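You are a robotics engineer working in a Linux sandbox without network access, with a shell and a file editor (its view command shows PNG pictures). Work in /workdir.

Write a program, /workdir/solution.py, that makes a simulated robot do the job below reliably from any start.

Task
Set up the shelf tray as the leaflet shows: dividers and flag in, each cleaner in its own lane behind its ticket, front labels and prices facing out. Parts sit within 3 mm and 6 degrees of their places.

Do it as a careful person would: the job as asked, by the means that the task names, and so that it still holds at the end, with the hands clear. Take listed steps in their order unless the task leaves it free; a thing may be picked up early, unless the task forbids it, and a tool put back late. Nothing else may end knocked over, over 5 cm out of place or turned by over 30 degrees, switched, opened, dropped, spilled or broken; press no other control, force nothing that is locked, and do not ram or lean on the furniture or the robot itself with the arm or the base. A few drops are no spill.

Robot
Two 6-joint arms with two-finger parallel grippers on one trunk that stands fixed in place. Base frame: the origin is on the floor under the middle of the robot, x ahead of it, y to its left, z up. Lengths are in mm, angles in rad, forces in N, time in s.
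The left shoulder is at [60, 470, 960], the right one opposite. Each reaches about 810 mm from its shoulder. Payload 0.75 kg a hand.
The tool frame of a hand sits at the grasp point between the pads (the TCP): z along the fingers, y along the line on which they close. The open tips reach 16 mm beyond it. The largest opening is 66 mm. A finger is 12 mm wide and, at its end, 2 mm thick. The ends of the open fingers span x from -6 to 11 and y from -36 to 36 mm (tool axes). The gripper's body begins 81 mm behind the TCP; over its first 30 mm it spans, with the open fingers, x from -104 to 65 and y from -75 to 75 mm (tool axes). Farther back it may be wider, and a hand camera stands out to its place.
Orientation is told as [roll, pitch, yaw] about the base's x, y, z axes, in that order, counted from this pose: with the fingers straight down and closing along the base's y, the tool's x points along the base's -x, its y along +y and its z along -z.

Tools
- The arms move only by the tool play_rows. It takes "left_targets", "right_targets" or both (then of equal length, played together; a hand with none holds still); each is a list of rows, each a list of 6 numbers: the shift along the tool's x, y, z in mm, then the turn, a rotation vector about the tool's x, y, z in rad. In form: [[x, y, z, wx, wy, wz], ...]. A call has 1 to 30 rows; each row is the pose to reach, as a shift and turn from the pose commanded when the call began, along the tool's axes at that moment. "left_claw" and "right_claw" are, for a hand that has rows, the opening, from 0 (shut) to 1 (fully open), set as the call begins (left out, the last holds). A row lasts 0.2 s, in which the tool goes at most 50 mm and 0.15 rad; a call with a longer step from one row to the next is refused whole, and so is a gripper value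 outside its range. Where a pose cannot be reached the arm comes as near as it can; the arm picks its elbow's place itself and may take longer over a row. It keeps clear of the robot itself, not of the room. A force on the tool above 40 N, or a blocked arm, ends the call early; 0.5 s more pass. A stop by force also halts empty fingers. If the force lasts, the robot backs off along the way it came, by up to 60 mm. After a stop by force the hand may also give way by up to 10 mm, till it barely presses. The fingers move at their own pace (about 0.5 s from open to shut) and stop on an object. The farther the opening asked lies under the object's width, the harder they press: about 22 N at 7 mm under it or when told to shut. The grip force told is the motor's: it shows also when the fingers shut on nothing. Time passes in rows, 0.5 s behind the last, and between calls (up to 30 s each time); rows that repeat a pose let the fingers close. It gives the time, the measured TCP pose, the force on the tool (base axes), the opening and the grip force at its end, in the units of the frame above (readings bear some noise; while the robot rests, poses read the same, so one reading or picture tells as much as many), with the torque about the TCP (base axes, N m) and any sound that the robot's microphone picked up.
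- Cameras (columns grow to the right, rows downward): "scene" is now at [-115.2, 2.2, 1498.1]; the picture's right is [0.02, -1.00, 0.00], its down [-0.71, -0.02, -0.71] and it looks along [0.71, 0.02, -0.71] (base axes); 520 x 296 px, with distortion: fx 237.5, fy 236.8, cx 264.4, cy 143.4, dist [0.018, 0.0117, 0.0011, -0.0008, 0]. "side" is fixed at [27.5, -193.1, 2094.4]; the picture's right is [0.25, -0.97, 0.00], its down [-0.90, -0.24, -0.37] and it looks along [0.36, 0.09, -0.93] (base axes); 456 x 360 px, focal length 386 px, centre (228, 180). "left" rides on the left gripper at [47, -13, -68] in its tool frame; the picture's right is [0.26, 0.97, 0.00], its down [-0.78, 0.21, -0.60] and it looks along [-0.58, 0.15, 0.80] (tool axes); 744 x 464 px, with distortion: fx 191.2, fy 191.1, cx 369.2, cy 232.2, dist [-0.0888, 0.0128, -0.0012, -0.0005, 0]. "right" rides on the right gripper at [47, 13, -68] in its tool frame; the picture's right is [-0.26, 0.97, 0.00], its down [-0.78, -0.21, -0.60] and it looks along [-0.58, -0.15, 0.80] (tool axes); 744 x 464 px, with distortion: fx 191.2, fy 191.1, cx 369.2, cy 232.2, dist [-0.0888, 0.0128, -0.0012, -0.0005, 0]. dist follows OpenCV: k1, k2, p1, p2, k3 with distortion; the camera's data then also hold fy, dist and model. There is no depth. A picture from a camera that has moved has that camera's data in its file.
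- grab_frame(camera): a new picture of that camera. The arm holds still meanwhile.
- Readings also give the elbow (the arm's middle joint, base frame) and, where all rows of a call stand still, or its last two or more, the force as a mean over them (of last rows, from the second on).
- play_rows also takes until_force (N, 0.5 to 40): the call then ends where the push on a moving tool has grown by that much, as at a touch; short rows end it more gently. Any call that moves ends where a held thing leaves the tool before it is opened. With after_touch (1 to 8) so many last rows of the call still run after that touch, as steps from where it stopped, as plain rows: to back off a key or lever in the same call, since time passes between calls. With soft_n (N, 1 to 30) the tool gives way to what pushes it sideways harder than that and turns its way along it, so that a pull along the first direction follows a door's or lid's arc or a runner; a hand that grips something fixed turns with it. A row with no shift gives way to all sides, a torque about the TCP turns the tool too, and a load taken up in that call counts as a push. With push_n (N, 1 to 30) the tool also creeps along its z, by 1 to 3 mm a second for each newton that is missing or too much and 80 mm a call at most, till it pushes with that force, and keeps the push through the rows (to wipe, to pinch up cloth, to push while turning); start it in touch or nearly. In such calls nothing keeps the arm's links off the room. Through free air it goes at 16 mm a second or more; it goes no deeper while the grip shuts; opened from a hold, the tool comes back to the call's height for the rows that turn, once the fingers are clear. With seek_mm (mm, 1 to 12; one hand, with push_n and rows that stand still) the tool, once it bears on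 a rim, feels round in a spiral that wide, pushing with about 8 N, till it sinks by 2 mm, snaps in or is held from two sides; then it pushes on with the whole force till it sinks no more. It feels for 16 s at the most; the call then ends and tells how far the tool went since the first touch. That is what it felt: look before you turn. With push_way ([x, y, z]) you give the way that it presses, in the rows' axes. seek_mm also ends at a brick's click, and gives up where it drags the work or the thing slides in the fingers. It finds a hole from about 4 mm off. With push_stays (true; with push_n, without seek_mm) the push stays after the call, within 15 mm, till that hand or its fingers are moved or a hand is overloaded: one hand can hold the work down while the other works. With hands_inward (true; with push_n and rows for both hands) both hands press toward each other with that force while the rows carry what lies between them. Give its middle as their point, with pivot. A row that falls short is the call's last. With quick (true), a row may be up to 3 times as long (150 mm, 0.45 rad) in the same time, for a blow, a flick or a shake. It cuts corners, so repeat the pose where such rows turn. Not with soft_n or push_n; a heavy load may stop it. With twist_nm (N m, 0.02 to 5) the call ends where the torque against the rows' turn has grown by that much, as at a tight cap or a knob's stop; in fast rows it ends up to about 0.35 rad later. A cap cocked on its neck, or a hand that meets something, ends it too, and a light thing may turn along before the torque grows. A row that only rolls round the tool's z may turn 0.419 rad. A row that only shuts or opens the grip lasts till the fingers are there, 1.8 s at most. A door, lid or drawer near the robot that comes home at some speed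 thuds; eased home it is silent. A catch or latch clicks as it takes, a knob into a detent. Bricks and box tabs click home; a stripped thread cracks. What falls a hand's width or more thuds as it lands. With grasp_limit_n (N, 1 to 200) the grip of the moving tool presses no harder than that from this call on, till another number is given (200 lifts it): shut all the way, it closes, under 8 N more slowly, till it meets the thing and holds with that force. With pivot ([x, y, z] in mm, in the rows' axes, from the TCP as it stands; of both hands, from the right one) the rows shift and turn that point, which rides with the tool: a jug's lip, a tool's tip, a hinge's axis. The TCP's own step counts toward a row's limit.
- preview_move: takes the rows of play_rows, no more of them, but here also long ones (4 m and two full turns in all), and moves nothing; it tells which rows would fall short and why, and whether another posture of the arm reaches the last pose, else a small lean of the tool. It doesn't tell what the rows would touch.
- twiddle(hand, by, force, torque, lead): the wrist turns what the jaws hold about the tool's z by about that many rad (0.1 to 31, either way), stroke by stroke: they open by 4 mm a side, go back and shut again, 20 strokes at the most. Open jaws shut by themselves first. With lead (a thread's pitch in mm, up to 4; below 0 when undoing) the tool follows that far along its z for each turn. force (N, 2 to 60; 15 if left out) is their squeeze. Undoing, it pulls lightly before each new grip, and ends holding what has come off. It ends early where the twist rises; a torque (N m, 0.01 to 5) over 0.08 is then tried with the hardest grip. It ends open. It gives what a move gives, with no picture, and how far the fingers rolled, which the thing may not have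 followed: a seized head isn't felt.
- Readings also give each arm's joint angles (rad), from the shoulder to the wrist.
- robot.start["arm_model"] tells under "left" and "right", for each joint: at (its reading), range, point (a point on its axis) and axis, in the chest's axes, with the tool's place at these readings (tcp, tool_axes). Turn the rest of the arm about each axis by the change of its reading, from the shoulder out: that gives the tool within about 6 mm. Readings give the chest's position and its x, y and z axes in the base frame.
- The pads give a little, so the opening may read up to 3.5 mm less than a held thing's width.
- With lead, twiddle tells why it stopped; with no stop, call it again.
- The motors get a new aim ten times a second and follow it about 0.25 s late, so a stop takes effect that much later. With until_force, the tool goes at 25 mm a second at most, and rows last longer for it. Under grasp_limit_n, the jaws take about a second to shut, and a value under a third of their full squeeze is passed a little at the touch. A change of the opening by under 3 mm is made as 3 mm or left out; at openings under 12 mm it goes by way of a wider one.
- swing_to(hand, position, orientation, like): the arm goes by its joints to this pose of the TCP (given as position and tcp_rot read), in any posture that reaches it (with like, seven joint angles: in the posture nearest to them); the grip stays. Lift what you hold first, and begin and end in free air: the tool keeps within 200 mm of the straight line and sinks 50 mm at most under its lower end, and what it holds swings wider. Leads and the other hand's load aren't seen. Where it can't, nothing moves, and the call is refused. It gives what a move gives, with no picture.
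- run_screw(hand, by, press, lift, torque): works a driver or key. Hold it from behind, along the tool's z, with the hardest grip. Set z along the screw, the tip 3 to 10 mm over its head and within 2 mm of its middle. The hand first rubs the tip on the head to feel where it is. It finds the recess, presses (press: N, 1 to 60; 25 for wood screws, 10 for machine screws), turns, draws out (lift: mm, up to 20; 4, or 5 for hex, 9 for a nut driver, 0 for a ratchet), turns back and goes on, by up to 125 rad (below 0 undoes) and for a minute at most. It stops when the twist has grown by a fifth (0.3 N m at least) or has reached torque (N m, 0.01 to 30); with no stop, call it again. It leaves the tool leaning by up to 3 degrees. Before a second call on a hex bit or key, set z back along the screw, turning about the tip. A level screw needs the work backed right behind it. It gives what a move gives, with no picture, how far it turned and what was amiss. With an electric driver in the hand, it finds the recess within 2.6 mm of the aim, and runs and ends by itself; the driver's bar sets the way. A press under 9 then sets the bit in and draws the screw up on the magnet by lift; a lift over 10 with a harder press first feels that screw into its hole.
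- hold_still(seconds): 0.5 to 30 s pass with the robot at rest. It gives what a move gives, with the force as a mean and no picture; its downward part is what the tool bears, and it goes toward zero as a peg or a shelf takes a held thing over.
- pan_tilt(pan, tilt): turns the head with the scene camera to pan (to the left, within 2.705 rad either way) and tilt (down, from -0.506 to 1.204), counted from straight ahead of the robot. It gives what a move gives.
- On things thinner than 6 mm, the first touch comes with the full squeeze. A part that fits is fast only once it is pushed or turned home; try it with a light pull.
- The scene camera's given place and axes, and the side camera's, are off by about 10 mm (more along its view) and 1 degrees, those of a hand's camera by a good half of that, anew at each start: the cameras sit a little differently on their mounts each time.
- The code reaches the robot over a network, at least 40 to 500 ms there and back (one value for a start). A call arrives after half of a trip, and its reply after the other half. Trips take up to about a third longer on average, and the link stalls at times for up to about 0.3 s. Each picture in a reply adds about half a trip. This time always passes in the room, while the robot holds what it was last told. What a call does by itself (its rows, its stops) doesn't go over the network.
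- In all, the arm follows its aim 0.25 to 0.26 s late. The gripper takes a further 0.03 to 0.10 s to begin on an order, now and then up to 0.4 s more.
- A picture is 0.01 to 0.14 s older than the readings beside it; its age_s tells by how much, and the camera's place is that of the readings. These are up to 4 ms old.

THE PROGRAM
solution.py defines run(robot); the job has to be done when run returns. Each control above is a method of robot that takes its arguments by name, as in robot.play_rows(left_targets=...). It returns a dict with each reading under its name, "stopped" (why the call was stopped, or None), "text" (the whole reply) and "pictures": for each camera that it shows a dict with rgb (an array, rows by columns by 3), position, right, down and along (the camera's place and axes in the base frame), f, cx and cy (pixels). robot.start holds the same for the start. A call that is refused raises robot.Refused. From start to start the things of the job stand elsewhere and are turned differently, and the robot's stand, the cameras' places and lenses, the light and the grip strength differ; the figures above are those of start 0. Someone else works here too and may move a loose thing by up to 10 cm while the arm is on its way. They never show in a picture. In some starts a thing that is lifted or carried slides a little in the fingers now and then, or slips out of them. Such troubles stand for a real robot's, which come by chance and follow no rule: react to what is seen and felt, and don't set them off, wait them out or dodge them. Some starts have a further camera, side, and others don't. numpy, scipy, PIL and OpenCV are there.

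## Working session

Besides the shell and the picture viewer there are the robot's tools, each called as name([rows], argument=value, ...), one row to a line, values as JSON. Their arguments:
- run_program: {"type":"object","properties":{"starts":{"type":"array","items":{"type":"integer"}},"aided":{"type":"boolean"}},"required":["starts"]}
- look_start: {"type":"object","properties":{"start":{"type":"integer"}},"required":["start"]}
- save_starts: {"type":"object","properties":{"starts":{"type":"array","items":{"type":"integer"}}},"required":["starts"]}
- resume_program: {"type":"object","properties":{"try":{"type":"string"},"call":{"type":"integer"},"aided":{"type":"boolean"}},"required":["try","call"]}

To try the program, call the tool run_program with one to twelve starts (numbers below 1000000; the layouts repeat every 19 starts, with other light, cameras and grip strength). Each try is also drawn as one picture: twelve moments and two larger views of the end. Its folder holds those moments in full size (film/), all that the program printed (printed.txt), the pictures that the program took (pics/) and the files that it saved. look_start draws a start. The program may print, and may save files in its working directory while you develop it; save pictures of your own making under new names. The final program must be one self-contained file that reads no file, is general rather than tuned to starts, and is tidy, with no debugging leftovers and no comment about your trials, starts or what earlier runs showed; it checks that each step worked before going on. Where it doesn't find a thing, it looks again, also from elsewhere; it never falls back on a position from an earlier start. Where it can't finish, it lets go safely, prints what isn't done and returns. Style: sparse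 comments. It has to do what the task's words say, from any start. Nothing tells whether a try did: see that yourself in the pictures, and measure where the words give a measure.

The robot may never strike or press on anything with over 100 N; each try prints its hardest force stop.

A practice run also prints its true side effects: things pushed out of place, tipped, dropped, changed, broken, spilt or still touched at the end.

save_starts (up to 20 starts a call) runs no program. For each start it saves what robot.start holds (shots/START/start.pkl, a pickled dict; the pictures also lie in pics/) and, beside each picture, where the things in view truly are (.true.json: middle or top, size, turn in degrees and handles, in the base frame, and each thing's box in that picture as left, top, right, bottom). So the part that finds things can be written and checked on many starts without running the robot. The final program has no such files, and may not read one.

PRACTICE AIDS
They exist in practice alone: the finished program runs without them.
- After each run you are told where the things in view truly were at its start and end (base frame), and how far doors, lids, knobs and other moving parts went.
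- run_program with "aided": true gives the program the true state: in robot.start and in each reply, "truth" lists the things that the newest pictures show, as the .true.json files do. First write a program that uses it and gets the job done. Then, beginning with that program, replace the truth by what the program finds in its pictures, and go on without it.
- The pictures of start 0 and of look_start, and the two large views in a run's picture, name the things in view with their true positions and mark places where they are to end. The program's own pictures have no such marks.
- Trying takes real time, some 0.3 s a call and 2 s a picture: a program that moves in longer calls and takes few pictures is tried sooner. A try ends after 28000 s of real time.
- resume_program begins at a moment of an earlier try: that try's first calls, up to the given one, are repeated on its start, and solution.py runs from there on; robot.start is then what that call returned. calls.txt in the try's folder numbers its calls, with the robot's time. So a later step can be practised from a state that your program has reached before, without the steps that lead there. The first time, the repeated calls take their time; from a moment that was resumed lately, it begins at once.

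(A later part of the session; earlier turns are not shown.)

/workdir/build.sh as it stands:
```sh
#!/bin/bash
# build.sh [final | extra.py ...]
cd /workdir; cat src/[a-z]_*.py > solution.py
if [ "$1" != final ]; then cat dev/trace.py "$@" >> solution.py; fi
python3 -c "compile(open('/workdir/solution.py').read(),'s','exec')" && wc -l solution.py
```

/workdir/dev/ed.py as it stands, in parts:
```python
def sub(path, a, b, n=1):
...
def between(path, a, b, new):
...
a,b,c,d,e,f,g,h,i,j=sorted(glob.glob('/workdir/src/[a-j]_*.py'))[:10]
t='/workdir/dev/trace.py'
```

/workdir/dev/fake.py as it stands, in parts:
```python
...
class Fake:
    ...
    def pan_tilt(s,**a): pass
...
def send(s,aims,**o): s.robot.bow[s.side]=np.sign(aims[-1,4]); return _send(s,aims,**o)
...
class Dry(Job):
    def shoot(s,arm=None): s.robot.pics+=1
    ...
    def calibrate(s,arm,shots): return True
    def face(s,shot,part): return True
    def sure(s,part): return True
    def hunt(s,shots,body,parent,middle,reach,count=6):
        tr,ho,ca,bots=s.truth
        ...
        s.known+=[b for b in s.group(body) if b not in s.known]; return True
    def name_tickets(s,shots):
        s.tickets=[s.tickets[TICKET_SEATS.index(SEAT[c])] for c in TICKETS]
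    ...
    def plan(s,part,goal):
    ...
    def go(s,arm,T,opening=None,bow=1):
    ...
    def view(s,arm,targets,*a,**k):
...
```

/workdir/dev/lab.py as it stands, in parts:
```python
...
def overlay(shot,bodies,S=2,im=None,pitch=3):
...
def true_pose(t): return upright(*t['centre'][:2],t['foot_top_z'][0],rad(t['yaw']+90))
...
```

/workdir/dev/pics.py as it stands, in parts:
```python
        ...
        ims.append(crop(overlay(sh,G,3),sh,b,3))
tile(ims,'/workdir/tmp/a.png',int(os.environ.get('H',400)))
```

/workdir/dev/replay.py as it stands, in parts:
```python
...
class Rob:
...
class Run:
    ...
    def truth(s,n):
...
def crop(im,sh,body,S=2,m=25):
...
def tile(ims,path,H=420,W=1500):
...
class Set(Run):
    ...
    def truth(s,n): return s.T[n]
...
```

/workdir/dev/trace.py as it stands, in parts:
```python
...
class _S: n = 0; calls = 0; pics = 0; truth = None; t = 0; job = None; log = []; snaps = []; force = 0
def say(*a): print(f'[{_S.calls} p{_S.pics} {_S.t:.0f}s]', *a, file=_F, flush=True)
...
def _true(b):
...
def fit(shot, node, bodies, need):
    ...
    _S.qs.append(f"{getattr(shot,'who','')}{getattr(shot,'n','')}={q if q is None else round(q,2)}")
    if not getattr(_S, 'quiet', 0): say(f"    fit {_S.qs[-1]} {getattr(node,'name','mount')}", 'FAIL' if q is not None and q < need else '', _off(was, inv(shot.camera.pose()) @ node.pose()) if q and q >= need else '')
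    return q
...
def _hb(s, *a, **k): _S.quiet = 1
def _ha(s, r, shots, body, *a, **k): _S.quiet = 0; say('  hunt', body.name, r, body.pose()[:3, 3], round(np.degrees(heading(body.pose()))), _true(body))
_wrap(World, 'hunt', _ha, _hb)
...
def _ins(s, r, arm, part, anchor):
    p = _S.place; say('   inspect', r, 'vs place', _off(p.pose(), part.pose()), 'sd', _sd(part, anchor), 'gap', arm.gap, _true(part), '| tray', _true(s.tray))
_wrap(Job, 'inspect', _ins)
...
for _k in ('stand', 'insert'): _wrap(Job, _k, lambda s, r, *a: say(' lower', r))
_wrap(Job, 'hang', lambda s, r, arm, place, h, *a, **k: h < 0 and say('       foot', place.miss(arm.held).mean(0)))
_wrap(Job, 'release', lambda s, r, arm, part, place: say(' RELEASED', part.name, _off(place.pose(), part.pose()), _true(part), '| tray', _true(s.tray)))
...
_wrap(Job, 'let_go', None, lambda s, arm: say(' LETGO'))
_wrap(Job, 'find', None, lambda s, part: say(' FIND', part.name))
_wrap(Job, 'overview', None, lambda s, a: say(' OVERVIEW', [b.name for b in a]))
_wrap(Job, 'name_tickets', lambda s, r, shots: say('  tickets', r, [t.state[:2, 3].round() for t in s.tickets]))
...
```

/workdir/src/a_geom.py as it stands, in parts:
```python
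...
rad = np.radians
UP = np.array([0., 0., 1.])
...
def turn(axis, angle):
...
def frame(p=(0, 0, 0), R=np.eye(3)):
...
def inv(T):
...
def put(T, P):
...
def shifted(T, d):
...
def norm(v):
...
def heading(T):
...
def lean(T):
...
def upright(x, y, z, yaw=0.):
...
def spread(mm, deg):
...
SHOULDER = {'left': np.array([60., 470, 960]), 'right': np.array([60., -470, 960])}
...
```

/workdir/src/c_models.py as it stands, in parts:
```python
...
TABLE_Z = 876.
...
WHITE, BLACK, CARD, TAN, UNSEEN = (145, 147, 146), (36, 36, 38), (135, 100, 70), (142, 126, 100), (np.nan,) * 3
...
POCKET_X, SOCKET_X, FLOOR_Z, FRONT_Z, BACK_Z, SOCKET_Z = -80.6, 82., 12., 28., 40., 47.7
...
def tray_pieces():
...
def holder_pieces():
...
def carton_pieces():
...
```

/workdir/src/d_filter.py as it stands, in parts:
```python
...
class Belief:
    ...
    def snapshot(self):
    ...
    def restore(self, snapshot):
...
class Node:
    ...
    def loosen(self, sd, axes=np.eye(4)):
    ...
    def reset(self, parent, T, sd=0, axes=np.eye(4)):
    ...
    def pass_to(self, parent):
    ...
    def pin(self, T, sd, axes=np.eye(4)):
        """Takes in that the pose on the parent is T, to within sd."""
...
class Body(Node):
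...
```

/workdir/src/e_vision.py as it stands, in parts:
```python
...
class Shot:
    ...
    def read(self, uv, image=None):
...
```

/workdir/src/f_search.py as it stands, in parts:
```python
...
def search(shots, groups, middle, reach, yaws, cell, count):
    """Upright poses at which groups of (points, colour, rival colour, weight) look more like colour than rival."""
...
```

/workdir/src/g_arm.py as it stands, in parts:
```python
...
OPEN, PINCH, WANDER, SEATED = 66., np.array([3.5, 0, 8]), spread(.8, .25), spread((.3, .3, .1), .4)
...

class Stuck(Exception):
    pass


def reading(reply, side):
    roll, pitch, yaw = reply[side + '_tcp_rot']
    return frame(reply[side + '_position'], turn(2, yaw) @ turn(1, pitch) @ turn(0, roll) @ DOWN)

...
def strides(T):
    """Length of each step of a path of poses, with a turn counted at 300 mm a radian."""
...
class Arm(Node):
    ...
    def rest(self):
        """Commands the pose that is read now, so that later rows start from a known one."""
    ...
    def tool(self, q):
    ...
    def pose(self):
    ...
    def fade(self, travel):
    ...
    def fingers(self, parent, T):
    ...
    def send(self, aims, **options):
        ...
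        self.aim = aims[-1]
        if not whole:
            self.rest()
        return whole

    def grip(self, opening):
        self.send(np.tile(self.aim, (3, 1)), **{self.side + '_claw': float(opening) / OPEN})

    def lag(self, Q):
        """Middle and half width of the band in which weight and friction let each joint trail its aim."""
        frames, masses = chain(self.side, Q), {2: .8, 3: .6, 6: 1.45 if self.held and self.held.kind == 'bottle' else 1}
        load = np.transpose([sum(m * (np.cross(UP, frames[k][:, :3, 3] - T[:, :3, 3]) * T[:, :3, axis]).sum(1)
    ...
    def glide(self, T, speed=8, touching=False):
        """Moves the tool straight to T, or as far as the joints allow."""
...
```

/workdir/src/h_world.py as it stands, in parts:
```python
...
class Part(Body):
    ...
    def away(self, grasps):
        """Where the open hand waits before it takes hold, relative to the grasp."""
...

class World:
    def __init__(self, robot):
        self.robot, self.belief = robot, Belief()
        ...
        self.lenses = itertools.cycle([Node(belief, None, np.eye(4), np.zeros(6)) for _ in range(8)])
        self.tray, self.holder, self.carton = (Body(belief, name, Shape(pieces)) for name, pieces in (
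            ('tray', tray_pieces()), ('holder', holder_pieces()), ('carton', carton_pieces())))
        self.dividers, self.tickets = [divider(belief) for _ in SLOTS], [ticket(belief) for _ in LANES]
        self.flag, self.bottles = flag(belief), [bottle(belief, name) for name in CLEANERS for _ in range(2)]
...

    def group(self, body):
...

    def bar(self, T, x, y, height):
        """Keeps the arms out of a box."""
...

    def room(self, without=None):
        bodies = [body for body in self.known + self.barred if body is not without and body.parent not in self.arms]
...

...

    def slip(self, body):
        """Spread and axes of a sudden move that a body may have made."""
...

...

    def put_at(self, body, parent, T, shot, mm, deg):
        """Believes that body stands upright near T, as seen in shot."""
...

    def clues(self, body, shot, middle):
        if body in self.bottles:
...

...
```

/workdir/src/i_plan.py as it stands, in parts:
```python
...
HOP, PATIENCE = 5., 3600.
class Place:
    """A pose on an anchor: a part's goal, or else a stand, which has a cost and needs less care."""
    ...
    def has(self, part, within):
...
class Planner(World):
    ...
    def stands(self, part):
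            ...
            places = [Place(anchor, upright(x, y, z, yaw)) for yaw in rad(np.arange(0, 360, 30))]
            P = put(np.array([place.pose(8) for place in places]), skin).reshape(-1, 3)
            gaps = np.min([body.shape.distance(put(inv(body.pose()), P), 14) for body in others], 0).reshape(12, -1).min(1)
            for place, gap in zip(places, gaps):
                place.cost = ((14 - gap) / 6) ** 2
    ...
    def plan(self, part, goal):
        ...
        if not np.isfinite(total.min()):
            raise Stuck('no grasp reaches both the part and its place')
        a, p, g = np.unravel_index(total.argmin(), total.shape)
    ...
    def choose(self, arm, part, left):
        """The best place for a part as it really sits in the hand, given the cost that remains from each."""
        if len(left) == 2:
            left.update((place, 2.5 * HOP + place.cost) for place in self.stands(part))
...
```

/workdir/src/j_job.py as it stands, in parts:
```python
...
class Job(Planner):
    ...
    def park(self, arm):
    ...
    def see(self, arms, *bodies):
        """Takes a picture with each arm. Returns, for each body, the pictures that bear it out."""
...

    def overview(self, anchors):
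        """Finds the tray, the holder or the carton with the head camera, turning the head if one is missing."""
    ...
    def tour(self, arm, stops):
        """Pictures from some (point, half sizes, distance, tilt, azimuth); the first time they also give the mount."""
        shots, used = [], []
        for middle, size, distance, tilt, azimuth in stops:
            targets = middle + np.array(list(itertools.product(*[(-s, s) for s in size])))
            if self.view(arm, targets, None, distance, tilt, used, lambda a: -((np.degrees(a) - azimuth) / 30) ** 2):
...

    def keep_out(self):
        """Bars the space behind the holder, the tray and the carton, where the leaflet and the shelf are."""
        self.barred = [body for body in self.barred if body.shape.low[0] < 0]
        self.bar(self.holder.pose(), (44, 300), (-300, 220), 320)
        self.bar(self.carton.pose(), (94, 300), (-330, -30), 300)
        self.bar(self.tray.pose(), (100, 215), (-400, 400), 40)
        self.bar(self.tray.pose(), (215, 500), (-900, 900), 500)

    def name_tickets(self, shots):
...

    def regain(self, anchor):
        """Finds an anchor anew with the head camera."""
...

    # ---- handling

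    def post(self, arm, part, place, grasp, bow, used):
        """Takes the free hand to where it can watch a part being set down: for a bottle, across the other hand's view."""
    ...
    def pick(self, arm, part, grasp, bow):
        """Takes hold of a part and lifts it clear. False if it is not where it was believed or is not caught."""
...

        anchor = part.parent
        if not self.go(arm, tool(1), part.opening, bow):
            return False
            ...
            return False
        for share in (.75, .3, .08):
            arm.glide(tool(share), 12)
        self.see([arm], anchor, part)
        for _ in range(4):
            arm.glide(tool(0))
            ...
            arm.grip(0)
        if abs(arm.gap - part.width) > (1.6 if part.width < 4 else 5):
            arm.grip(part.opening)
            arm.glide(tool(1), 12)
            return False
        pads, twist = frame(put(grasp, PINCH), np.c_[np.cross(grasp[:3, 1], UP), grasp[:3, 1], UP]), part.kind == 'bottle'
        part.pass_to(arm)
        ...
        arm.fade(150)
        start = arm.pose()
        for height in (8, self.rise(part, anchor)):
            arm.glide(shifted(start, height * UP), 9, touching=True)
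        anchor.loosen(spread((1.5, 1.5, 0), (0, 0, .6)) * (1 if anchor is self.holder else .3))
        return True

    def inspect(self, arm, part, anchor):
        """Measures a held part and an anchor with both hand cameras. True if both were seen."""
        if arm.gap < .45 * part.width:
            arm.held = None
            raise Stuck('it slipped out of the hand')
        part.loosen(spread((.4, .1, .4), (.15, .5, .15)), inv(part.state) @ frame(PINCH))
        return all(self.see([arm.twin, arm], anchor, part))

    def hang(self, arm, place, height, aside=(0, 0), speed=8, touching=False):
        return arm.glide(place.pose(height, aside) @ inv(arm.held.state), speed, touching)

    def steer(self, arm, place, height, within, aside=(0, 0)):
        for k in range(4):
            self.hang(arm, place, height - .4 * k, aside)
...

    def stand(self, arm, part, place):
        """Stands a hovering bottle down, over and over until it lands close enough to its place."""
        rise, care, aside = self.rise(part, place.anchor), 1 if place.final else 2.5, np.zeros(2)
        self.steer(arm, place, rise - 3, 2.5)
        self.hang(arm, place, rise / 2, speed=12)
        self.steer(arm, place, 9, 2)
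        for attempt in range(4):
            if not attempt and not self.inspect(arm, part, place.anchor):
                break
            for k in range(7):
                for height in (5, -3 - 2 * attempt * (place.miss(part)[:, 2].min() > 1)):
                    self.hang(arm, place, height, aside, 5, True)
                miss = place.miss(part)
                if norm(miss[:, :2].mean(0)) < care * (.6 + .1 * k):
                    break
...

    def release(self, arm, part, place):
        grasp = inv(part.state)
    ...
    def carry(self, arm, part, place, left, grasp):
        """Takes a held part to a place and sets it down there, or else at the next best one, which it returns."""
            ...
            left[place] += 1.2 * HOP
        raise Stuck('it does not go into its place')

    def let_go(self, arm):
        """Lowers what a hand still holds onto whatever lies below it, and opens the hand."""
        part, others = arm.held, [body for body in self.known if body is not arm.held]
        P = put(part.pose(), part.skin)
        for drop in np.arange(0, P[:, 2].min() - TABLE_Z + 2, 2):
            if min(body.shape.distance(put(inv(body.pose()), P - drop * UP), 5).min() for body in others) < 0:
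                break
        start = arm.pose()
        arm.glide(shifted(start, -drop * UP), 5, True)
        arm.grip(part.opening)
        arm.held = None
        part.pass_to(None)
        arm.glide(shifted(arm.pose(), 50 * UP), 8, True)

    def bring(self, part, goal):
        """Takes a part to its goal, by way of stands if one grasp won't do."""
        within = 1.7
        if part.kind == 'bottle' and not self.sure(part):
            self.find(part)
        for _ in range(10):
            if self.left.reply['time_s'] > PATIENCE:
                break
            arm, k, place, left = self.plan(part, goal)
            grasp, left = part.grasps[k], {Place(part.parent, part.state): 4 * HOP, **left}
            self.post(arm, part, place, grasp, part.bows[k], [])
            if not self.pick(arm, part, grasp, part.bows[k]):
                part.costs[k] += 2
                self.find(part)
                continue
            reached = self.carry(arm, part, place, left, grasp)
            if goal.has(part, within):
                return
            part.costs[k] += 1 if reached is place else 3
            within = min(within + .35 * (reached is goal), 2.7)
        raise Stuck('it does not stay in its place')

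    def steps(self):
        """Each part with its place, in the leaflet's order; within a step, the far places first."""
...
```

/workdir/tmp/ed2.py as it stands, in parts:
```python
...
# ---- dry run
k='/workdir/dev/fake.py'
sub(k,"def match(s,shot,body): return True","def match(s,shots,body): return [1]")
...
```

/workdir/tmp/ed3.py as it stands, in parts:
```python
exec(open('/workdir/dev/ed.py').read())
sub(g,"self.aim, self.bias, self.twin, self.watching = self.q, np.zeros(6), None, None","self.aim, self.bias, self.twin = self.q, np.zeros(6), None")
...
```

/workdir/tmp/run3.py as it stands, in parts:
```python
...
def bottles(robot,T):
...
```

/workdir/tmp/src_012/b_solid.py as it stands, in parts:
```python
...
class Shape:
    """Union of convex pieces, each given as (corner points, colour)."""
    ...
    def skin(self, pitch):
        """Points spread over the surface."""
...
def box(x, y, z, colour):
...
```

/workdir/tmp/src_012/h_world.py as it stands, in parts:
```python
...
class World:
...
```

```bash
cd /workdir; cp -r src tmp/src_013; cat > tmp/edit1.py <<'EOF'
exec(open('/workdir/dev/ed.py').read())
sub(g,'''class Stuck(Exception):
    pass
''','''class Stuck(Exception):
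    """The job cannot go on."""


class Slipped(Exception):
    """A held thing has left the fingers."""
''')
sub(g,'''        if not whole:
            self.rest()
        return whole

    def grip(self, opening):
        self.send(np.tile(self.aim, (3, 1)), **{self.side + '_claw': float(opening) / OPEN})
''','''        if not whole:
            self.rest()
        if any(arm.held and arm.gap < .45 * arm.held.width for arm in (self, self.twin)):
            raise Slipped
        return whole

    def grip(self, opening):
        """Moves the fingers, with the joints aimed where their friction holds them best."""
        self.send(np.tile(self.q + self.lag(self.q[None])[0], (3, 1)), **{self.side + '_claw': float(opening) / OPEN})
''')
# ---- world
between(h,'    def slip(self, body):','    def put_at(','''    def jump(self, body, slide):
        """Believes that a body has made a sudden move; a held one may have slid down a good way."""
        if body.parent in self.arms:
            x, _, z = body.parent.pose()[2, :3]
            axes = frame(PINCH, turn(1, np.arctan2(x, z)))
            body.state = shifted(body.state, -slide * axes[:3, 2])
            body.loosen(spread((4, .5, 9), (1.5, 8, 1.5)), inv(body.state) @ axes)
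        else:
            body.loosen(spread((4, 4, 1), (1, 1, 8)) if isinstance(body, Part) else spread((6, 6, 0), (0, 0, 2)))

    def sight(self, shot, body, need=2):
        """How well a body with its load fits a picture; the belief only changes if that is as good as needed."""
        return fit(shot, body, [part for part in self.group(body) if part in self.known], need)

    def match(self, shots, body):
        """Fits a body, and returns the pictures that bear it out.

        A sudden move is assumed if that explains all the pictures together clearly better.
        """
        def trial(order, slide=None):
            self.belief.restore(before)
            if slide is not None:
                self.jump(body, slide)
            qualities = [self.sight(shot, body, body.need) for shot in order]
            good = [shot for shot, quality in zip(order, qualities) if (quality or 0) >= body.need]
            gain = sum(quality - .7 * body.need for quality in qualities if (quality or 0) >= body.need)
            return gain - (slide is not None) * (.06 + .035 * len(order)), good, self.belief.snapshot(), qualities

        before = self.belief.snapshot()
        trials = [trial(shots)]
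        if any(quality is not None and quality < .8 for quality in trials[0][3]):
            trials += [trial(order, 0) for order in (shots, shots[::-1])[:len(shots)]]
        if body.parent in self.arms and len(trials[0][1]) < len(shots):
            trials += [trial(shots, slide) for slide in (20, 40)]
        _, good, after, _ = max(trials, key=lambda result: result[0])
        self.belief.restore(after)
        if body in self.bottles:
            for shot in good:
                self.face(shot, body)
        return good

''')
between(h,'    def put_at(','    def clues(','''    def put_at(self, body, parent, T, shot):
        """Believes that body is near T, as seen in shot; anything but a plate stands upright."""
        if body in self.dividers + self.tickets:
            body.reset(parent, inv(parent.pose()) @ T, spread(6, 10), frame(body.shape.middle))
        else:
            mm, deg = (5, 12) if body in self.bottles else (12, 4)
            body.reset(shot.camera, inv(shot.camera.pose()) @ T, spread((mm, mm, 20), (3, 3, deg)), frame(body.shape.middle))
            body.pass_to(parent)
            body.pin(body.state, spread((1e3, 1e3, .3), (.1, .1, 1e3)))

''')
between(h,'    def hunt(','    def sure(','''    def spots(self, shots, body, middle, reach):
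        """Upright poses round a point at which the colours in the pictures suit a body."""
        small = body in self.bottles
        yaws = rad(np.arange(0, 360, 15) if small else np.arange(-24, 25, 3))
        found = search(shots, self.clues(body, shots[0], middle), middle, reach, yaws, 3 if small else 5, 6)
        others = [other.pose()[:2, 3] for other in (self.bottles if small else self.anchors) if other in self.known and other is not body]
        return [T @ upright(0, 0, 0, half) for _, T in found if all(norm(T[:2, 3] - p) > (35 if small else 100) for p in others)
                for half in ((0, np.pi) if body.name == 'floor cleaner' else (0,))]

    def gap(self, part, P, most):
        """Distance of some points from the table and from all things but part."""
        return np.min([P[..., 2] - TABLE_Z] + [body.shape.distance(put(inv(body.pose()), P.reshape(-1, 3)), most).reshape(P.shape[:-1])
                                               for body in self.known if body is not part], 0).min(-1)

    def lowered(self, part, T):
        """The pose in which a part, let straight down from T, first touches something."""
        poses = shifted(T, -np.arange(0, T[2, 3] + part.shape.radius - TABLE_Z, 2)[:, None] * UP)
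        return poses[np.argmax(self.gap(part, put(poses, part.skin), 3) < 1)]

    def tumbles(self, part):
        """Poses in which a plate that has dropped where it is believed may have come to rest."""
        long = int(part.kind == 'ticket')
        above = frame(put(part.pose(), (0, 0, 0)) + 100 * UP, part.pose()[:3, :3])
        return [part.pose()] + [self.lowered(part, above @ frame(aside * np.eye(3)[1 - long], turn(long, lean)) @ frame(-part.shape.middle))
                                for aside in range(-48, 49, 16) for lean in rad(np.arange(-90, 91, 22.5))]

    def hunt(self, shots, body, parent, poses):
        """Keeps the one of some poses of a body that its outlines in the pictures bear out best."""
        before, former = self.belief.snapshot(), body.parent
        new = [part for part in self.group(body) if part not in self.known]
        self.known += new
        best, kept = 0, before
        for T in poses:
            self.put_at(body, parent, T, shots[0])
            if max([self.sight(shot, body, body.need) or 0 for shot in shots]) >= body.need:
                score = sum(q - body.need + .12 for q in (self.sight(shot, body) for shot in shots) if q is not None)
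                if score > best and (parent is None or self.gap(body, put(body.pose(), body.skin), 1) > -4):
                    best, kept = score, self.belief.snapshot()
            self.belief.restore(before)
            if best > .3 * len(shots):
                break
        self.belief.restore(kept)
        body.parent = parent if best else former
        if not best:
            self.known[:] = [part for part in self.known if part not in new]
        elif body in self.bottles:
            body.facing[:] = 0
            for shot in shots:
                self.face(shot, body)
        return best > 0

''')
sub(h,'''        self.tray, self.holder, self.carton = (Body(belief, name, Shape(pieces)) for name, pieces in (
            ('tray', tray_pieces()), ('holder', holder_pieces()), ('carton', carton_pieces())))
''','''        self.tray, self.holder, self.carton = self.anchors = [Body(belief, name, Shape(pieces)) for name, pieces in (
            ('tray', tray_pieces()), ('holder', holder_pieces()), ('carton', carton_pieces()))]
        self.floor = {self.tray: FLOOR_Z, self.holder: 8, self.carton: 4}
''')
# ---- job
between(j,'    def overview(','    def keep_out(','''    def overview(self, *anchors):
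        """Finds the tray, the holder or the carton with the head camera, turning the head if one is missing."""
        missing, sides = list(anchors), {self.tray: (50, -330, 450), self.holder: (450, 50, -330), self.carton: (-330, 50, 450)}
        for pan, tilt in ((0, .8), (.3, .75), (-.3, .75), (0, 1.), (0, .6)):
            self.robot.pan_tilt(pan=pan, tilt=tilt)
            shots = [self.shoot()]
            for body in self.anchors:
                if body in self.known and body not in missing:
                    self.match(shots, body)
            missing = [body for body in missing if not any(
                self.hunt(shots, body, None, self.spots(shots, body, np.array([430, y, TABLE_Z]), (210, 300))) for y in sides[body])]
            if not missing:
                return self.keep_out()
        raise Stuck('the ' + missing[0].name + ' is not to be seen')

    def tour(self, arm, other, stops):
        """Pictures of the tray and another anchor from some (point, half sizes, distance, tilt, azimuth).

        The clearest sights are taken in first, while the arm's errors are still unknown. None if there is no clear one.
        """
        shots, used = [], []
        for middle, size, distance, tilt, azimuth in stops:
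            targets = middle + np.array(list(itertools.product(*[(-s, s) for s in size])))
            if self.view(arm, targets, None, distance, tilt, used, lambda a: -((np.degrees(a) - azimuth) / 30) ** 2):
                shots.append(self.shoot(arm))
        arm.calibrated = arm.calibrated or self.calibrate(arm, shots)
        clarity = {(shot, body): (self.sight(shot, body) or 0) / body.need for shot in shots for body in (self.tray, other)}
        if not arm.calibrated or max(clarity.values(), default=0) < 1.3:
            return None
        seen = {body for shot, body in sorted(clarity, key=clarity.get, reverse=True) if self.match([shot], body)}
        return shots if len(seen) == 2 else None

    def survey(self):
        self.barred = [barrier(frame((0, 0, TABLE_Z)), (250, 800), (-800, 800), 200)]
        for arm in self.arms:
            arm.rest()
            if not self.park(arm):
                raise Stuck('an arm cannot leave its starting place')
        self.overview(*self.anchors)
        for swerve in (0, 25, -25):
            tray, holder = put(self.tray.pose(), (0, 0, 45)), put(self.holder.pose(), (-70, -80, 85))
            shots = self.tour(self.left, self.holder, [(holder, (30, 60, 5), 250, 30, swerve - 15), (tray, (50, 90, 5), 260, 35, swerve - 40),
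                                                       (holder, (30, 60, 5), 200, 55, swerve)])
            if shots and self.name_tickets(shots):
                break
            self.regain(self.tray, self.holder)
        else:
            raise Stuck('the dividers and tickets are not clearly to be seen')
        self.park(self.left)
        for swerve in (0, 20, -20):
            tray, carton = put(self.tray.pose(), (0, 0, 45)), put(self.carton.pose(), (0, 0, 110))
            shots = self.tour(self.right, self.carton, [(tray, (50, 90, 5), 260, 35, swerve + 40)] + [
                (carton, (40, 110, 5), 270, tilt, azimuth + swerve) for tilt, azimuth in ((15, 45), (12, 0), (15, -45), (45, 5))])
            if shots and self.find_bottles(shots[1:]):
                return self.keep_out()
            self.regain(self.carton)
        raise Stuck('not all cleaners are to be seen')

    def find_bottles(self, shots):
        """Finds the bottles in the carton; a second round seeks anew those that do not hold up beside the rest."""
        for _ in range(2):
            for part in self.bottles[::2] + self.bottles[1::2]:
                if part not in self.known:
                    self.hunt(shots, part, self.carton, self.spots(shots, part, put(self.carton.pose(), (0, 0, 4)), (110, 200)))
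            self.known[:] = [body for body in self.known if body not in self.bottles
                             or sum((self.sight(shot, body) or 0) >= body.need for shot in shots) > 1]
        return all(part in self.known for part in self.bottles)

''')
between(j,'    def keep_out(','    def name_tickets(','''    def keep_out(self):
        """Bars the space of the leaflet and the shelf, behind the anchors, and that of bottles not yet found."""
        self.barred = [barrier(self.holder.pose(), (44, 300), (-300, 220), 320), barrier(self.carton.pose(), (94, 300), (-330, -30), 300),
                       barrier(self.tray.pose(), (100, 215), (-400, 400), 40), barrier(self.tray.pose(), (215, 500), (-900, 900), 500)]
        if not all(part in self.known for part in self.bottles):
            self.barred.append(barrier(self.carton.pose(), (-90, 90), (-175, 175), 195))

''')
between(h,'    def bar(self','    def room(','')
sub(h,'''class World:
''','''def barrier(T, x, y, height):
    return Body(None, 'barrier', Shape([box(x, y, (0, height), UNSEEN)]), None, T)


class World:
''')
between(j,'    def regain(','    # ---- handling','''    def regain(self, *anchors):
        """Takes the free arms out of the head camera's view and finds some anchors anew."""
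        for arm in self.arms:
            if not arm.held:
                self.park(arm)
        self.overview(*anchors)

    def find(self, part, doubted=False):
        """Looks for a part from several sides, and for what it stands in, until its pose is confirmed."""
        anchor, used, shots = part.parent, [], []
        arm = min(self.arms, key=lambda arm: norm(part.pose()[:2, 3] - SHOULDER[arm.side][:2]))
        for attempt in range(7):
            targets = put(part.pose(), part.skin[::len(part.skin) // 20])
            if not self.view(arm, targets, part, 215 + 20 * attempt, (40, 20, 55)[attempt % 3], used):
                arm = arm.twin
                continue
            shots = [self.shoot(arm)] + shots[:3]
            based, found = self.match(shots[:1], anchor), not doubted and self.match(shots[:1], part)
            if not based and not doubted and not (found and part is self.flag):
                self.regain(anchor)
                shots, found = [], False
            elif not found and part.kind == 'bottle' and len(shots) > 1:
                found = self.hunt(shots, part, anchor, self.spots(shots, part, part.pose()[:3, 3], (125, 125)))
            elif not found and part.kind != 'flag' and len(shots) > 2:
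                found = self.hunt(shots, part, anchor, self.tumbles(part))
            if found and (part.kind != 'bottle' or self.sure(part) or attempt > 0):
                return
        raise Stuck('the ' + part.name + ' is not to be seen')

    def recover(self, arm, part):
        """Backs off from a part that has left the fingers, and finds where it has come to rest."""
        foot = part.pose()[:3, 3] * (1, 1, 0) + TABLE_Z * UP
        anchor = min(self.anchors, key=lambda body: body.shape.distance(put(inv(body.pose()), [foot]), 900)[0])
        T, arm.held = inv(anchor.pose()) @ part.pose(), None
        part.reset(anchor, upright(*T[:2, 3], self.floor[anchor], heading(T)), spread((3, 3, .3), (.3, .3, 5)))
        arm.grip(part.opening)
        arm.glide(shifted(arm.pose(), part.pose()[:3, :3] @ part.away(inv(part.pose()) @ arm.pose())), 10, True)
        self.find(part, part in self.dividers + self.tickets)

''')
between(j,'        anchor = part.parent\n        if not self.go(arm, tool(1)','        if abs(arm.gap - part.width)','''        def unchanged(share):
            return strides(np.array([arm.pose(), tool(share)]))[0] < 45

        anchor = part.parent
        if not self.go(arm, tool(1), part.opening, bow):
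            return False
        part.loosen(spread((.7, .7, 0), (0, 0, 1)) if part.kind == 'bottle' else SEATED)
        based, found = self.see([arm], anchor, part)
        if not (found and (based or part is self.flag) and unchanged(1)):
            return False
        for share in (.75, .3, .08):
            arm.glide(tool(share), 12)
        start = arm.pose()
        self.see([arm], anchor, part)
        for _ in range(4 if unchanged(0) else 0):
            arm.glide(tool(0))
            if (np.abs(miss()) < (1.5, .7, 1.5)).all():
                break
        if unchanged(0) and norm(miss()) < 5:
            arm.grip(0)
''')
sub(j,'''            arm.grip(part.opening)
            arm.glide(tool(1), 12)
            return False
''','''            arm.grip(part.opening)
            arm.glide(clear, 12)
            return False
''')
sub(j,'''        for share in (.75, .3, .08):
            arm.glide(tool(share), 12)
        start = arm.pose()
''','''        clear = tool(1)
        for share in (.75, .3, .08):
            arm.glide(tool(share), 12)
''')
sub(j,'''        start = arm.pose()
        for height in (8, self.rise(part, anchor)):
            arm.glide(shifted(start, height * UP), 9, touching=True)
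        anchor.loosen(spread((1.5, 1.5, 0), (0, 0, .6)) * (1 if anchor is self.holder else .3))
        return True
''','''        anchor.loosen(spread((1.5, 1.5, 0), (0, 0, .6)) * (1 if anchor is self.holder else .3))
        self.lift(arm, part, anchor)
        return True

    def lift(self, arm, part, anchor):
        """Raises a held part straight up until it is seen to be clear of what stood round it."""
        start, rise = arm.pose(), self.rise(part, anchor)
        arm.glide(shifted(start, 8 * UP), 9, True)
        for _ in range(3):
            arm.glide(shifted(start, rise * UP), 9, True)
            self.inspect(arm, part, anchor)
            short = self.rise(part, anchor) + self.floor[anchor] - put(inv(anchor.pose()) @ part.pose(), part.foot)[:, 2].min()
            rise += short
            if short < 9:
                break
''')
sub(j,'''        if arm.gap < .45 * part.width:
            arm.held = None
            raise Stuck('it slipped out of the hand')
''','')
between(j,'    def stand(self','    def release(','''    def stand(self, arm, part, place):
        """Steers a hovering bottle down until it all but touches its place: pressed on, it would swing in the fingers."""
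        rise, care = self.rise(part, place.anchor), 1 if place.final else 2.5
        self.steer(arm, place, rise - 3, 2.5)
        self.hang(arm, place, rise / 2, speed=12)
        self.steer(arm, place, 7, 2)
        for k in range(12 if self.inspect(arm, part, place.anchor) else 0):
            self.hang(arm, place, 1.6, speed=5)
            miss = place.miss(part)
            if norm(miss[:, :2].mean(0)) < care * (.7 + .07 * k) and miss[:, 2].min() < 2.2:
                return True
        return False

''')
sub(j,'''        used = []
        self.inspect(arm, part, next(iter(left)).anchor)
''','''        used = []
''')
sub(j,"raise Stuck('it does not go into its place')","raise Stuck('the ' + part.name + ' does not go into its place')")
sub(j,"raise Stuck('it does not stay in its place')","raise Stuck('the ' + part.name + ' does not stay in its place')")
sub(i,"raise Stuck('no grasp reaches both the part and its place')","raise Stuck('no grasp reaches both the ' + part.name + ' and its place')")
between(j,'    def let_go(','    def steps(','''    def let_go(self, arm):
        """Lowers what a hand still holds onto whatever lies below it, and opens the hand."""
        part = arm.held
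        with contextlib.suppress(Slipped):
            arm.glide(self.lowered(part, part.pose()) @ inv(part.state), 5, True)
        arm.held = None
        part.pass_to(None)
        arm.grip(part.opening)
        arm.glide(shifted(arm.pose(), 50 * UP), 8, True)

    def bring(self, part, goal):
        """Takes a part to its goal, by way of stands if one grasp won't do."""
        within, origin = 1.7, Place(part.parent, part.state)
        if part.kind == 'bottle' and not self.sure(part):
            self.find(part)
        for _ in range(12):
            if self.left.reply['time_s'] > PATIENCE:
                break
            arm, k, place, left = self.plan(part, goal)
            grasp, origin = part.grasps[k], Place(part.parent, part.state) if part.kind == 'bottle' else origin
            self.post(arm, part, place, grasp, part.bows[k], [])
            try:
                if not self.pick(arm, part, grasp, part.bows[k]):
                    part.costs[k] += 2
                    self.find(part)
                    continue
                origin = self.carry(arm, part, place, {origin: 4 * HOP, **left}, grasp)
                part.costs[k] += 1 if origin is place else 3
                within = min(within + .35 * (origin is goal), 2.7)
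            except Slipped:
                self.recover(arm, part)
            if goal.has(part, within):
                return
        raise Stuck('the ' + part.name + ' does not stay in its place')

''')
sub(t,"def _ha(s, r, shots, body, *a, **k): _S.quiet = 0; say('  hunt', body.name, r, body.pose()[:3, 3], round(np.degrees(heading(body.pose()))), _true(body))",
"def _ha(s, r, shots, body, *a, **k): _S.quiet = 0; say('  hunt', body.name, r, body.pose()[:3, 3], round(np.degrees(heading(body.pose()))), 'lean', round(np.degrees(lean(body.pose()))), _true(body))")
sub(t,"p = _S.place; say(","p = _S.place = getattr(_S, 'place', None) or Place(anchor, np.eye(4)); say(")
sub(t,"lambda s, part: say(' FIND', part.name))","lambda s, part, *a: say(' FIND', part.name))\n_wrap(Job, 'recover', None, lambda s, arm, part: say(' SLIPPED', part.name, part.pose()[:3, 3]))\n_wrap(Job, 'tour', lambda s, r, *a: say('  tour', bool(r)))\n_wrap(Job, 'find_bottles', lambda s, r, *a: (setattr(_S, 'quiet', 0), say('  bottles', r)))")
sub(t,"lambda s, a: say(' OVERVIEW'","lambda s, *a: say(' OVERVIEW'")
sub(t,"h < 0 and say(","h < 3 and say(")
sub(t,"    if not getattr(_S, 'quiet', 0): say(","    if not getattr(_S, 'quiet', 0) and need < 2: say(")
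EOF
python3 tmp/edit1.py && ./build.sh; cat dev/ed.py; cat dev/fake.py; cat tmp/dryall.sh
```

```text
1981 solution.py
def sub(path, a, b, n=1):
    s=open(path).read(); assert s.count(a)>=1, (path,a); assert n!=1 or s.count(a)==1,(path,a,s.count(a)); open(path,'w').write(s.replace(a,b))
def between(path, a, b, new):
    s=open(path).read(); i=s.index(a); j=s.index(b,i) if b else len(s); open(path,'w').write(s[:i]+new+s[j:])
import glob
a,b,c,d,e,f,g,h,i,j=sorted(glob.glob('/workdir/src/[a-j]_*.py'))[:10]
t='/workdir/dev/trace.py'
# kinematic stand-in: no pictures, perception = truth; checks the planner on all layouts
exec(open('/workdir/dev/w.py').read())
class Fake:
    def __init__(s,k):
        s.start=pickle.load(open(f'/workdir/shots/{k}/start.pkl','rb')); s.T={a:reading(s.start,a) for a in ('left','right')}; s.gap=dict(left=66,right=66); s.calls=s.rows=s.pics=0; s.bow=dict(left=1,right=1)
    def play_rows(s,**a):
        s.calls+=1
        for side in s.T:
            if side+'_targets' in a:
                R=np.array(a[side+'_targets']); assert len(R)<=30; s.rows+=len(R); P=[np.eye(4)]+[step(r) for r in R]
                for x,y in zip(P,P[1:]):
                    d=unstep(inv(x)@y); assert norm(d[:3])<=50 and norm(d[3:])<=.15,d
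                s.T[side]=s.T[side]@P[-1]
                if side+'_claw' in a: s.gap[side]=max(66*a[side+'_claw'],s.width)
        r=dict(stopped=None,time_s=0)
        for side,T in s.T.items():
            M=T[:3,:3]@DOWN; r[side+'_position']=T[:3,3]; r[side+'_tcp_rot']=[np.arctan2(M[2,1],M[2,2]),-np.arcsin(M[2,0]),np.arctan2(M[1,0],M[0,0])]; r[side+'_finger_gap']=s.gap[side]; r[side+'_joint angles']=[s.bow[side]]*7
        return r
    def pan_tilt(s,**a): pass
    class Refused(Exception): pass
    def swing_to(s,**a): raise s.Refused
_send=Arm.send
def send(s,aims,**o): s.robot.bow[s.side]=np.sign(aims[-1,4]); return _send(s,aims,**o)
Arm.send=send
Arm.lag=lambda s,Q:(0*Q,0*Q+1e-4)
def desc(G): z=G[:3,2]; return f'az{np.degrees(np.arctan2(z[1],z[0])):.0f} t{np.degrees(np.arccos(np.clip(-z[2],-1,1))):.0f}{"u" if G[2,0]<1e-6 else "T"}'
class Dry(Job):
    def shoot(s,arm=None): s.robot.pics+=1
    def match(s,shots,body): return [1]
    def calibrate(s,arm,shots): return True
    def face(s,shot,part): return True
    def sure(s,part): return True
    def hunt(s,shots,body,parent,middle,reach,count=6):
        tr,ho,ca,bots=s.truth
        if body in s.bottles: body.reset(s.carton,inv(ca)@[T for n,T in bots if n==body.name][s.bottles.index(body)%2],SEATED)
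        else: body.reset(None,dict(tray=tr,holder=ho,carton=ca)[body.name],SEATED)
        s.known+=[b for b in s.group(body) if b not in s.known]; return True
    def name_tickets(s,shots):
        s.tickets=[s.tickets[TICKET_SEATS.index(SEAT[c])] for c in TICKETS]
        for t,c in zip(s.tickets,TICKETS): t.name=c
        return True
    def plan(s,part,goal):
        r=Job.plan(s,part,goal); arm,k,place,left=r; s.robot.width=part.width; G=part.grasps[k]
        c=[s.effort(arm,part,[p],G[None],part.bows[k])[0].min() for p in (Place(part.parent,part.state),place)]
        s.out.append(f"{part.name[:4]}:{arm.side[0].upper()} {desc(part.pose()@G)}>{desc(place.pose()@G)}"+('' if place is goal else f'@{place.anchor.name[0]}{place.T[1,3]:.0f}')+f' {c[0]:.0f},{c[1]:.0f}'+' FLIP'*int(part.bows[k]<0)); s.hops_+=1
        return r
    def go(s,arm,T,opening=None,bow=1):
        r=Job.go(s,arm,T,opening,bow)
        if not r: s.out.append(f'NOGO-{arm.side}{T[:3,3].round()}')
        return r
    def view(s,arm,targets,*a,**k):
        r=Job.view(s,arm,targets,*a,**k)
        if VERB: s.out.append(f'<{desc(arm.pose())} d{norm(arm.camera.pose()[:3,3]-targets.mean(0)):.0f}>')
        if not r: s.out.append('NOVIEW')
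        return r
VERB='v' in sys.argv
def layout(k):
    if k<19: return truths(k)
    g=np.random.default_rng(k); x,y=g.uniform(365,510),g.uniform(-15,125)
    J=lambda dx,dy: upright(x+dx+g.uniform(-20,20),y+dy+g.uniform(-20,20),876,rad(g.uniform(-9,9)))
    tr,ho,ca=J(0,0),J(28,437),J(8,-395); j=ca@inv(CART)
    return tr,ho,ca,[(list(CLEANERS)[n],j@upright(x,y,4,rad(a))) for n,x,y,a in PACK]
def dry(k,truth=None):
    truth=layout(k); t0=time.time(); r=Fake(k%19); r.width=0; j=Dry(r); j.truth=truth or truths(k); j.out=[]; j.hops_=0
    try:
        j.work()
        res='ok'
    except Stuck as e: res=f'STUCK {e}'
    print(k,res,'tray',j.truth[0][:2,3],f'hops {j.hops_} calls {r.calls} rows {r.rows} pics {r.pics} {time.time()-t0:.0f}s'); 
    if 'q' not in sys.argv or res!='ok' or any('NO' in o for o in j.out): print('   ',' | '.join(j.out),flush=True)
if __name__=='__main__':
    for k in eval(sys.argv[1]): dry(k)
cd /workdir; export OMP_NUM_THREADS=1
python3 dev/fake.py "${A:-range(0,10)}" v $@ > tmp/dryA.txt 2>&1 & python3 dev/fake.py "${B:-range(10,19)}" v $@ > tmp/dryB.txt 2>&1; wait
python3 - <<'F'
for f in 'AB':
    L=open(f'/workdir/tmp/dry{f}.txt').read().split('\n')
    for a,b in zip(L[::2],L[1::2]):
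        print(a)
        w=b.split(' | ')
        bad=[i for i,x in enumerate(w) if 'NO' in x]
        if bad:
            i=bad[0]; j=max(k for k in range(i+1) if ':' in w[k] or k==0)
            print('     ',len(bad),' | '.join(w[j:i+2]))
        elif 'STUCK' in a: print('     ',' | '.join(x for x in w if ':' in x)[-300:])
F
```

```bash
cd /workdir; cat > tmp/edit2.py <<'EOF'
exec(open('/workdir/dev/ed.py').read())
between(h,'    def gap(self','    def tumbles(','''    def lowered(self, part, T):
        """The pose in which a part, let straight down from T, first touches something."""
        poses = shifted(T, -np.arange(0, T[2, 3] + part.shape.radius - TABLE_Z, 2)[:, None] * UP)
        P = put(poses, part.skin)
        gaps = np.minimum(P[..., 2] - TABLE_Z, distance(P, [body for body in self.known if body is not part], 3))
        return poses[np.argmax(gaps.min(1) < 1)]

''')
sub(h,'''def barrier(''','''def distance(P, bodies, most):
    gaps = [body.shape.distance(put(inv(body.pose()), P.reshape(-1, 3)), most).reshape(P.shape[:-1]) for body in bodies]
    return np.min(gaps + [np.full(P.shape[:-1], most)], 0)


def barrier(''')
sub(h,"if score > best and (parent is None or self.gap(body, put(body.pose(), body.skin), 1) > -4):",
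      "if score > best and (not parent or distance(put(body.pose(), body.skin), neighbours, 1).min() > -1.5 * body.width ** .5):")
sub(h,"        before, former = self.belief.snapshot(), body.parent\n","        before, former = self.belief.snapshot(), body.parent\n        neighbours = [part for part in self.known if part is not body and part not in self.anchors]\n")
sub(h,"if score > best and (not parent or distance(put(body.pose(), body.skin), neighbours, 1).min() > -1.5 * body.width ** .5):",
      "if score > best and (not parent or (distance(put(body.pose(), body.skin), neighbours, 3) < 2).mean() < .2):")
sub(i,'''            P = put(np.array([place.pose(8) for place in places]), skin).reshape(-1, 3)
            gaps = np.min([body.shape.distance(put(inv(body.pose()), P), 14) for body in others], 0).reshape(12, -1).min(1)
''','''            gaps = distance(put(np.array([place.pose(8) for place in places]), skin), others, 14).min(1)
''')
sub(i,"if len(left) == 2:","if len(left) <= 2:")
sub(j,"key=lambda body: body.shape.distance(put(inv(body.pose()), [foot]), 900)[0])","key=lambda body: distance(foot, [body], 900))")
sub(j,'''            based, found = self.match(shots[:1], anchor), not doubted and self.match(shots[:1], part)
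            if not based and not doubted and not (found and part is self.flag):
''','''            based, found = self.match(shots[:1], anchor), not doubted and self.match(shots[:1], part)
            if not (based or doubted or found and self.faint(anchor)):
''')
sub(j,"if not (found and (based or part is self.flag) and unchanged(1)):","if not (found and (based or self.faint(anchor)) and unchanged(1)):")
sub(h,'''    def room(self''','''    def faint(self, anchor):
        """Whether an anchor may fail to show: the holder is black, once the dividers are out of it."""
        return anchor is self.holder and all(part.parent is not anchor for part in self.dividers)

    def room(self''')
sub('/workdir/dev/fake.py',"    def hunt(s,shots,body,parent,middle,reach,count=6):","    def sight(s,shot,body,need=2): return 1\n    def spots(s,*a): return []\n    def hunt(s,shots,body,parent,poses):")
EOF
python3 tmp/edit2.py && ./build.sh; A="[0,4]" B="[7,12]" bash tmp/dryall.sh
cat > tmp/sv.py <<'EOF'
# offline survey test on logged pictures
exec(open('/workdir/dev/replay.py').read())
class Stub(Job):
    def view(s,*a,**k): return True
    def shoot(s,arm=None):
        n=s.n; s.n+=1; sn=s.r.snaps[n]
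        for a,v in zip(s.arms,sn['arms']): a.fade(300*(norm(a.q-v['q'])>.01)); a.q=v['q']; a.gap=v['gap']
        pics=s.r.log[sn['log']][2]['pictures']; k=list(pics)[0]; pics[k]=dict(pics[k],rgb=cv2.imread(s.r.files[n])[...,::-1]); s.robot.grab_frame=lambda camera:dict(pictures=pics)
        return Job.shoot(s,arm)
for name in sys.argv[1:]:
    r=Run(name); j=Stub(Rob(r.d['start'])); j.r,j.n=r,0; j.robot.pan_tilt=lambda **a:0; t0=time.process_time()
    j.overview(*j.anchors); st=[(np.zeros(3),(1,1,1),0,0,0)]
    A=j.tour(j.left,j.holder,st*3); ok=A and j.name_tickets(A); qa=[round(j.sight(s,b) or 0,2) for b in (j.tray,j.holder) for s in A or []]
    B=j.tour(j.right,j.carton,st*5); ok2=B and j.find_bottles(B[1:])
    T=r.truth(0) or []; X=j.tray.pose()@inv(true_pose([t for t in T if 'tray' in t['name']][0])); e=[]
    for b in j.bottles:
        c=[X@true_pose(t) for t in T if b.name.split()[0] in t['name']]; c=min(c,key=lambda P:norm(P[:3,3]-b.pose()[:3,3])); e.append(round(norm(c[:3,3]-b.pose()[:3,3])))
    print(name,ok,qa,ok2,[sum((j.sight(s,b) or 0)>=b.need for s in B[1:]) for b in j.bottles if b in j.known] if B else '',e,round(time.process_time()-t0),flush=True)
EOF
export OMP_NUM_THREADS=1; python3 tmp/sv.py 013_start{30,29,32,33,34,35} > tmp/o1.txt 2>&1 & python3 tmp/sv.py 013_start{36,37,42,44,46,47} > tmp/o2.txt 2>&1; wait; cat tmp/o1.txt tmp/o2.txt | sed 's/np.float64//g; s/np.int64//g; s/[()]//g'
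```

```text
1987 solution.py
0 ok tray [494.  -1.] hops 23 calls 464 rows 4089 pics 265 20s
4 ok tray [506.  40.] hops 24 calls 474 rows 4083 pics 275 19s
7 ok tray [353. -21.] hops 20 calls 411 rows 3649 pics 233 17s
      1 gree:R az87 t24u>az87 t24u 1,1 | <az-93 t36u d346> | NOVIEW | <az-45 t65u d231>
12 ok tray [428.  52.] hops 22 calls 446 rows 3967 pics 251 19s
013_start30 True [0.86, 0.81, 0.54, 0.74, 0.5, 0.74] True [4, 4, 4, 4, 4, 4, 4, 3] [4, 2, 3, 3, 3, 179, 4, 3] 14
013_start29 True [0.79, 0.78, 0.84, 0.72, 0.26, 0.67] True [4, 4, 4, 4, 4, 4, 4, 3] [2, 1, 1, 2, 1, 178, 1, 2] 15
013_start32 True [0.83, 0.83, 0.91, 0.8, 0.42, 0.76] True [4, 3, 4, 4, 4, 4, 4, 3] [3, 7, 1, 2, 2, 178, 2, 2] 15
013_start33 True [0.86, 0.83, 0.71, 0.78, 0.52, 0.74] True [4, 4, 4, 4, 4, 4, 4, 3] [2, 8, 1, 2, 2, 177, 2, 2] 15
013_start34 True [0.84, 0.8, 0.88, 0.75, 0.4, 0.78] True [4, 4, 4, 4, 4, 4, 4, 3] [2, 1, 1, 2, 2, 178, 2, 2] 16
013_start35 True [0.9, 0.83, 0.9, 0.75, 0.21, 0.73] True [4, 3, 4, 4, 4, 4, 4, 3] [1, 2, 1, 1, 1, 177, 1, 1] 18
013_start36 True [0.86, 0.82, 0.89, 0.78, 0.36, 0.74] True [4, 4, 4, 4, 4, 4, 4, 3] [1, 1, 1, 0, 1, 177, 0, 1] 13
013_start37 None [] False [4, 4, 3, 4, 3, 4, 3] [69, 75, 70, 70, 69, 234, 69, 69] 16
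013_start42 True [0.88, 0.75, 0.79, 0.74, 0.35, 0.71] True [4, 4, 3, 4, 4, 4, 4, 3] [3, 1, 1, 2, 2, 177, 2, 1] 16
013_start44 True [0.86, 0.84, 0.92, 0.8, 0.43, 0.71] True [4, 4, 4, 4, 4, 4, 2, 3] [4, 2, 2, 3, 3, 179, 2, 2] 15
013_start46 True [0.89, 0.79, 0.89, 0.77, 0.31, 0.71] True [4, 4, 4, 4, 4, 4, 4, 3] [3, 1, 1, 1, 2, 179, 2, 1] 15
013_start47 True [0.81, 0.82, 0.86, 0.78, 0, 0.74] True [4, 4, 4, 4, 4, 4, 4, 3] [2, 1, 1, 1, 1, 177, 1, 2] 14
```

```bash
cd /workdir; cat > tmp/sv2.py <<'EOF'
src=open('/workdir/tmp/sv.py').read().split('for name in')[0]; exec(src)
for name in sys.argv[1:]:
  r=Run(name)
  for rep in range(4):
    j=Stub(Rob(r.d['start'])); j.r,j.n=r,0; j.robot.pan_tilt=lambda **a:0
    j.overview(*j.anchors); T=r.truth(0); t=true_pose([t for t in T if 'tray' in t['name']][0])
    print(name,j.n,(j.tray.pose()-t)[:2,3],[(b.pose()[:2,3].round(),round(np.degrees(heading(b.pose())))) for b in j.anchors])
EOF
OMP_NUM_THREADS=1 python3 tmp/sv2.py 013_start37 013_start30 | sed 's/array//g'; head -8 runs/013_start37/trace.txt | cut -c1-150
```

```text
013_start37 1 [-7.67 -6.4 ] [(([502.,  92.]), -1), (([529., 510.]), -1), (([ 499., -342.]), 6)]
013_start37 1 [-9.57 28.52] [(([500., 127.]), -1), (([526., 515.]), 0), (([ 496., -341.]), 6)]
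013_start37 1 [-7.65 58.95] [(([502., 157.]), -1), (([527., 513.]), -1), (([ 497., -340.]), 6)]
013_start37 1 [-8.21 65.16] [(([502., 163.]), -1), (([527., 515.]), 0), (([ 496., -342.]), 6)]
013_start30 1 [ 3.56 23.49] [(([400.,  19.]), -1), (([427., 442.]), 2), (([ 418., -403.]), -2)]
013_start30 1 [ 3.47 23.59] [(([399.,  20.]), -1), (([427., 442.]), 2), (([ 418., -404.]), -2)]
013_start30 1 [ 3.62 23.63] [(([400.,  20.]), -1), (([427., 442.]), 2), (([ 418., -404.]), -2)]
013_start30 1 [ 3.82 23.7 ] [(([400.,  20.]), -1), (([428., 442.]), 2), (([ 418., -404.]), -2)]
[2 p0 7s]   go left [ 225.  520. 1210.] az10 t25u ok [-0.6 -0.8 -0.   0.2 -0.1  0.1] bow 1
[4 p0 14s]   go right [ 225. -520. 1210.] az-10 t25u ok [ 0.9 -0.1  0.3 -0.3  0.1 -0.2] bow 1
[4 p0 14s]  OVERVIEW ['tray', 'holder', 'carton']
[6 p1 15s]   hunt tray True [501.9  89.3 876. ] -1 true-bel [ 8.1  8.7 -0.  -0. ]
[6 p1 15s]   hunt holder True [529.1 511.  876. ] -1 
[6 p1 15s]   hunt carton True [ 498.7 -341.7  876. ] 6 
[7 p1 21s]   go left [ 367.  468. 1110.] az-15 t35u ok [ 0.7  1.7 -0.3 -0.3  0.1  0. ] bow 1
[9 p2 26s]   go left [ 437.  174. 1077.] az-45 t35u ok [-1.9 -0.4 -0.6 -0.1 -0.   0.1] bow 1
```

```bash
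cd /workdir; cat > tmp/sv3.py <<'EOF'
src=open('/workdir/tmp/sv.py').read().split('for name in')[0]; exec(src)
r=Run('013_start37'); j=Stub(Rob(r.d['start'])); j.r,j.n=r,0; sh=j.shoot(); b=j.tray
mid=np.array([430,50,TABLE_Z]); yaws=rad(np.arange(-24,25,3))
print([(round(float(s),3),T[:2,3].round()) for s,T in search([sh],j.clues(b,sh,mid),mid,(210,300),yaws,5,6)])
j.known.append(b); before=j.belief.snapshot(); ims=[]
for y in (90,110,130,160):
    j.belief.restore(before); j.put_at(b,None,upright(502,y,TABLE_Z,0),sh); q=j.sight(sh,b,.3); print(y,q,b.pose()[:2,3],j.sight(sh,b))
    if y in (90,160): ims.append(crop(overlay(sh,[b],4),sh,b,4,30))
tile(ims,'/workdir/tmp/a.png',400)
EOF
OMP_NUM_THREADS=1 python3 tmp/sv3.py
```

```text
[(0.37, array([495., 240.])), (0.354, array([495., 125.])), (0.351, array([490., 340.])), (0.343, array([490.,  90.])), (0.337, array([510., 310.])), (0.333, array([485., 185.]))]
90 0.8115508423254055 [501.65  89.35] 0.8336226312892087
110 0.8223617382952676 [501.34  88.78] 0.845236262964258
130 0.8294441270942993 [501.43  88.07] 0.8354304925785544
160 0.5615105873088859 [499.54 160.85] 0.5526635064317766
```

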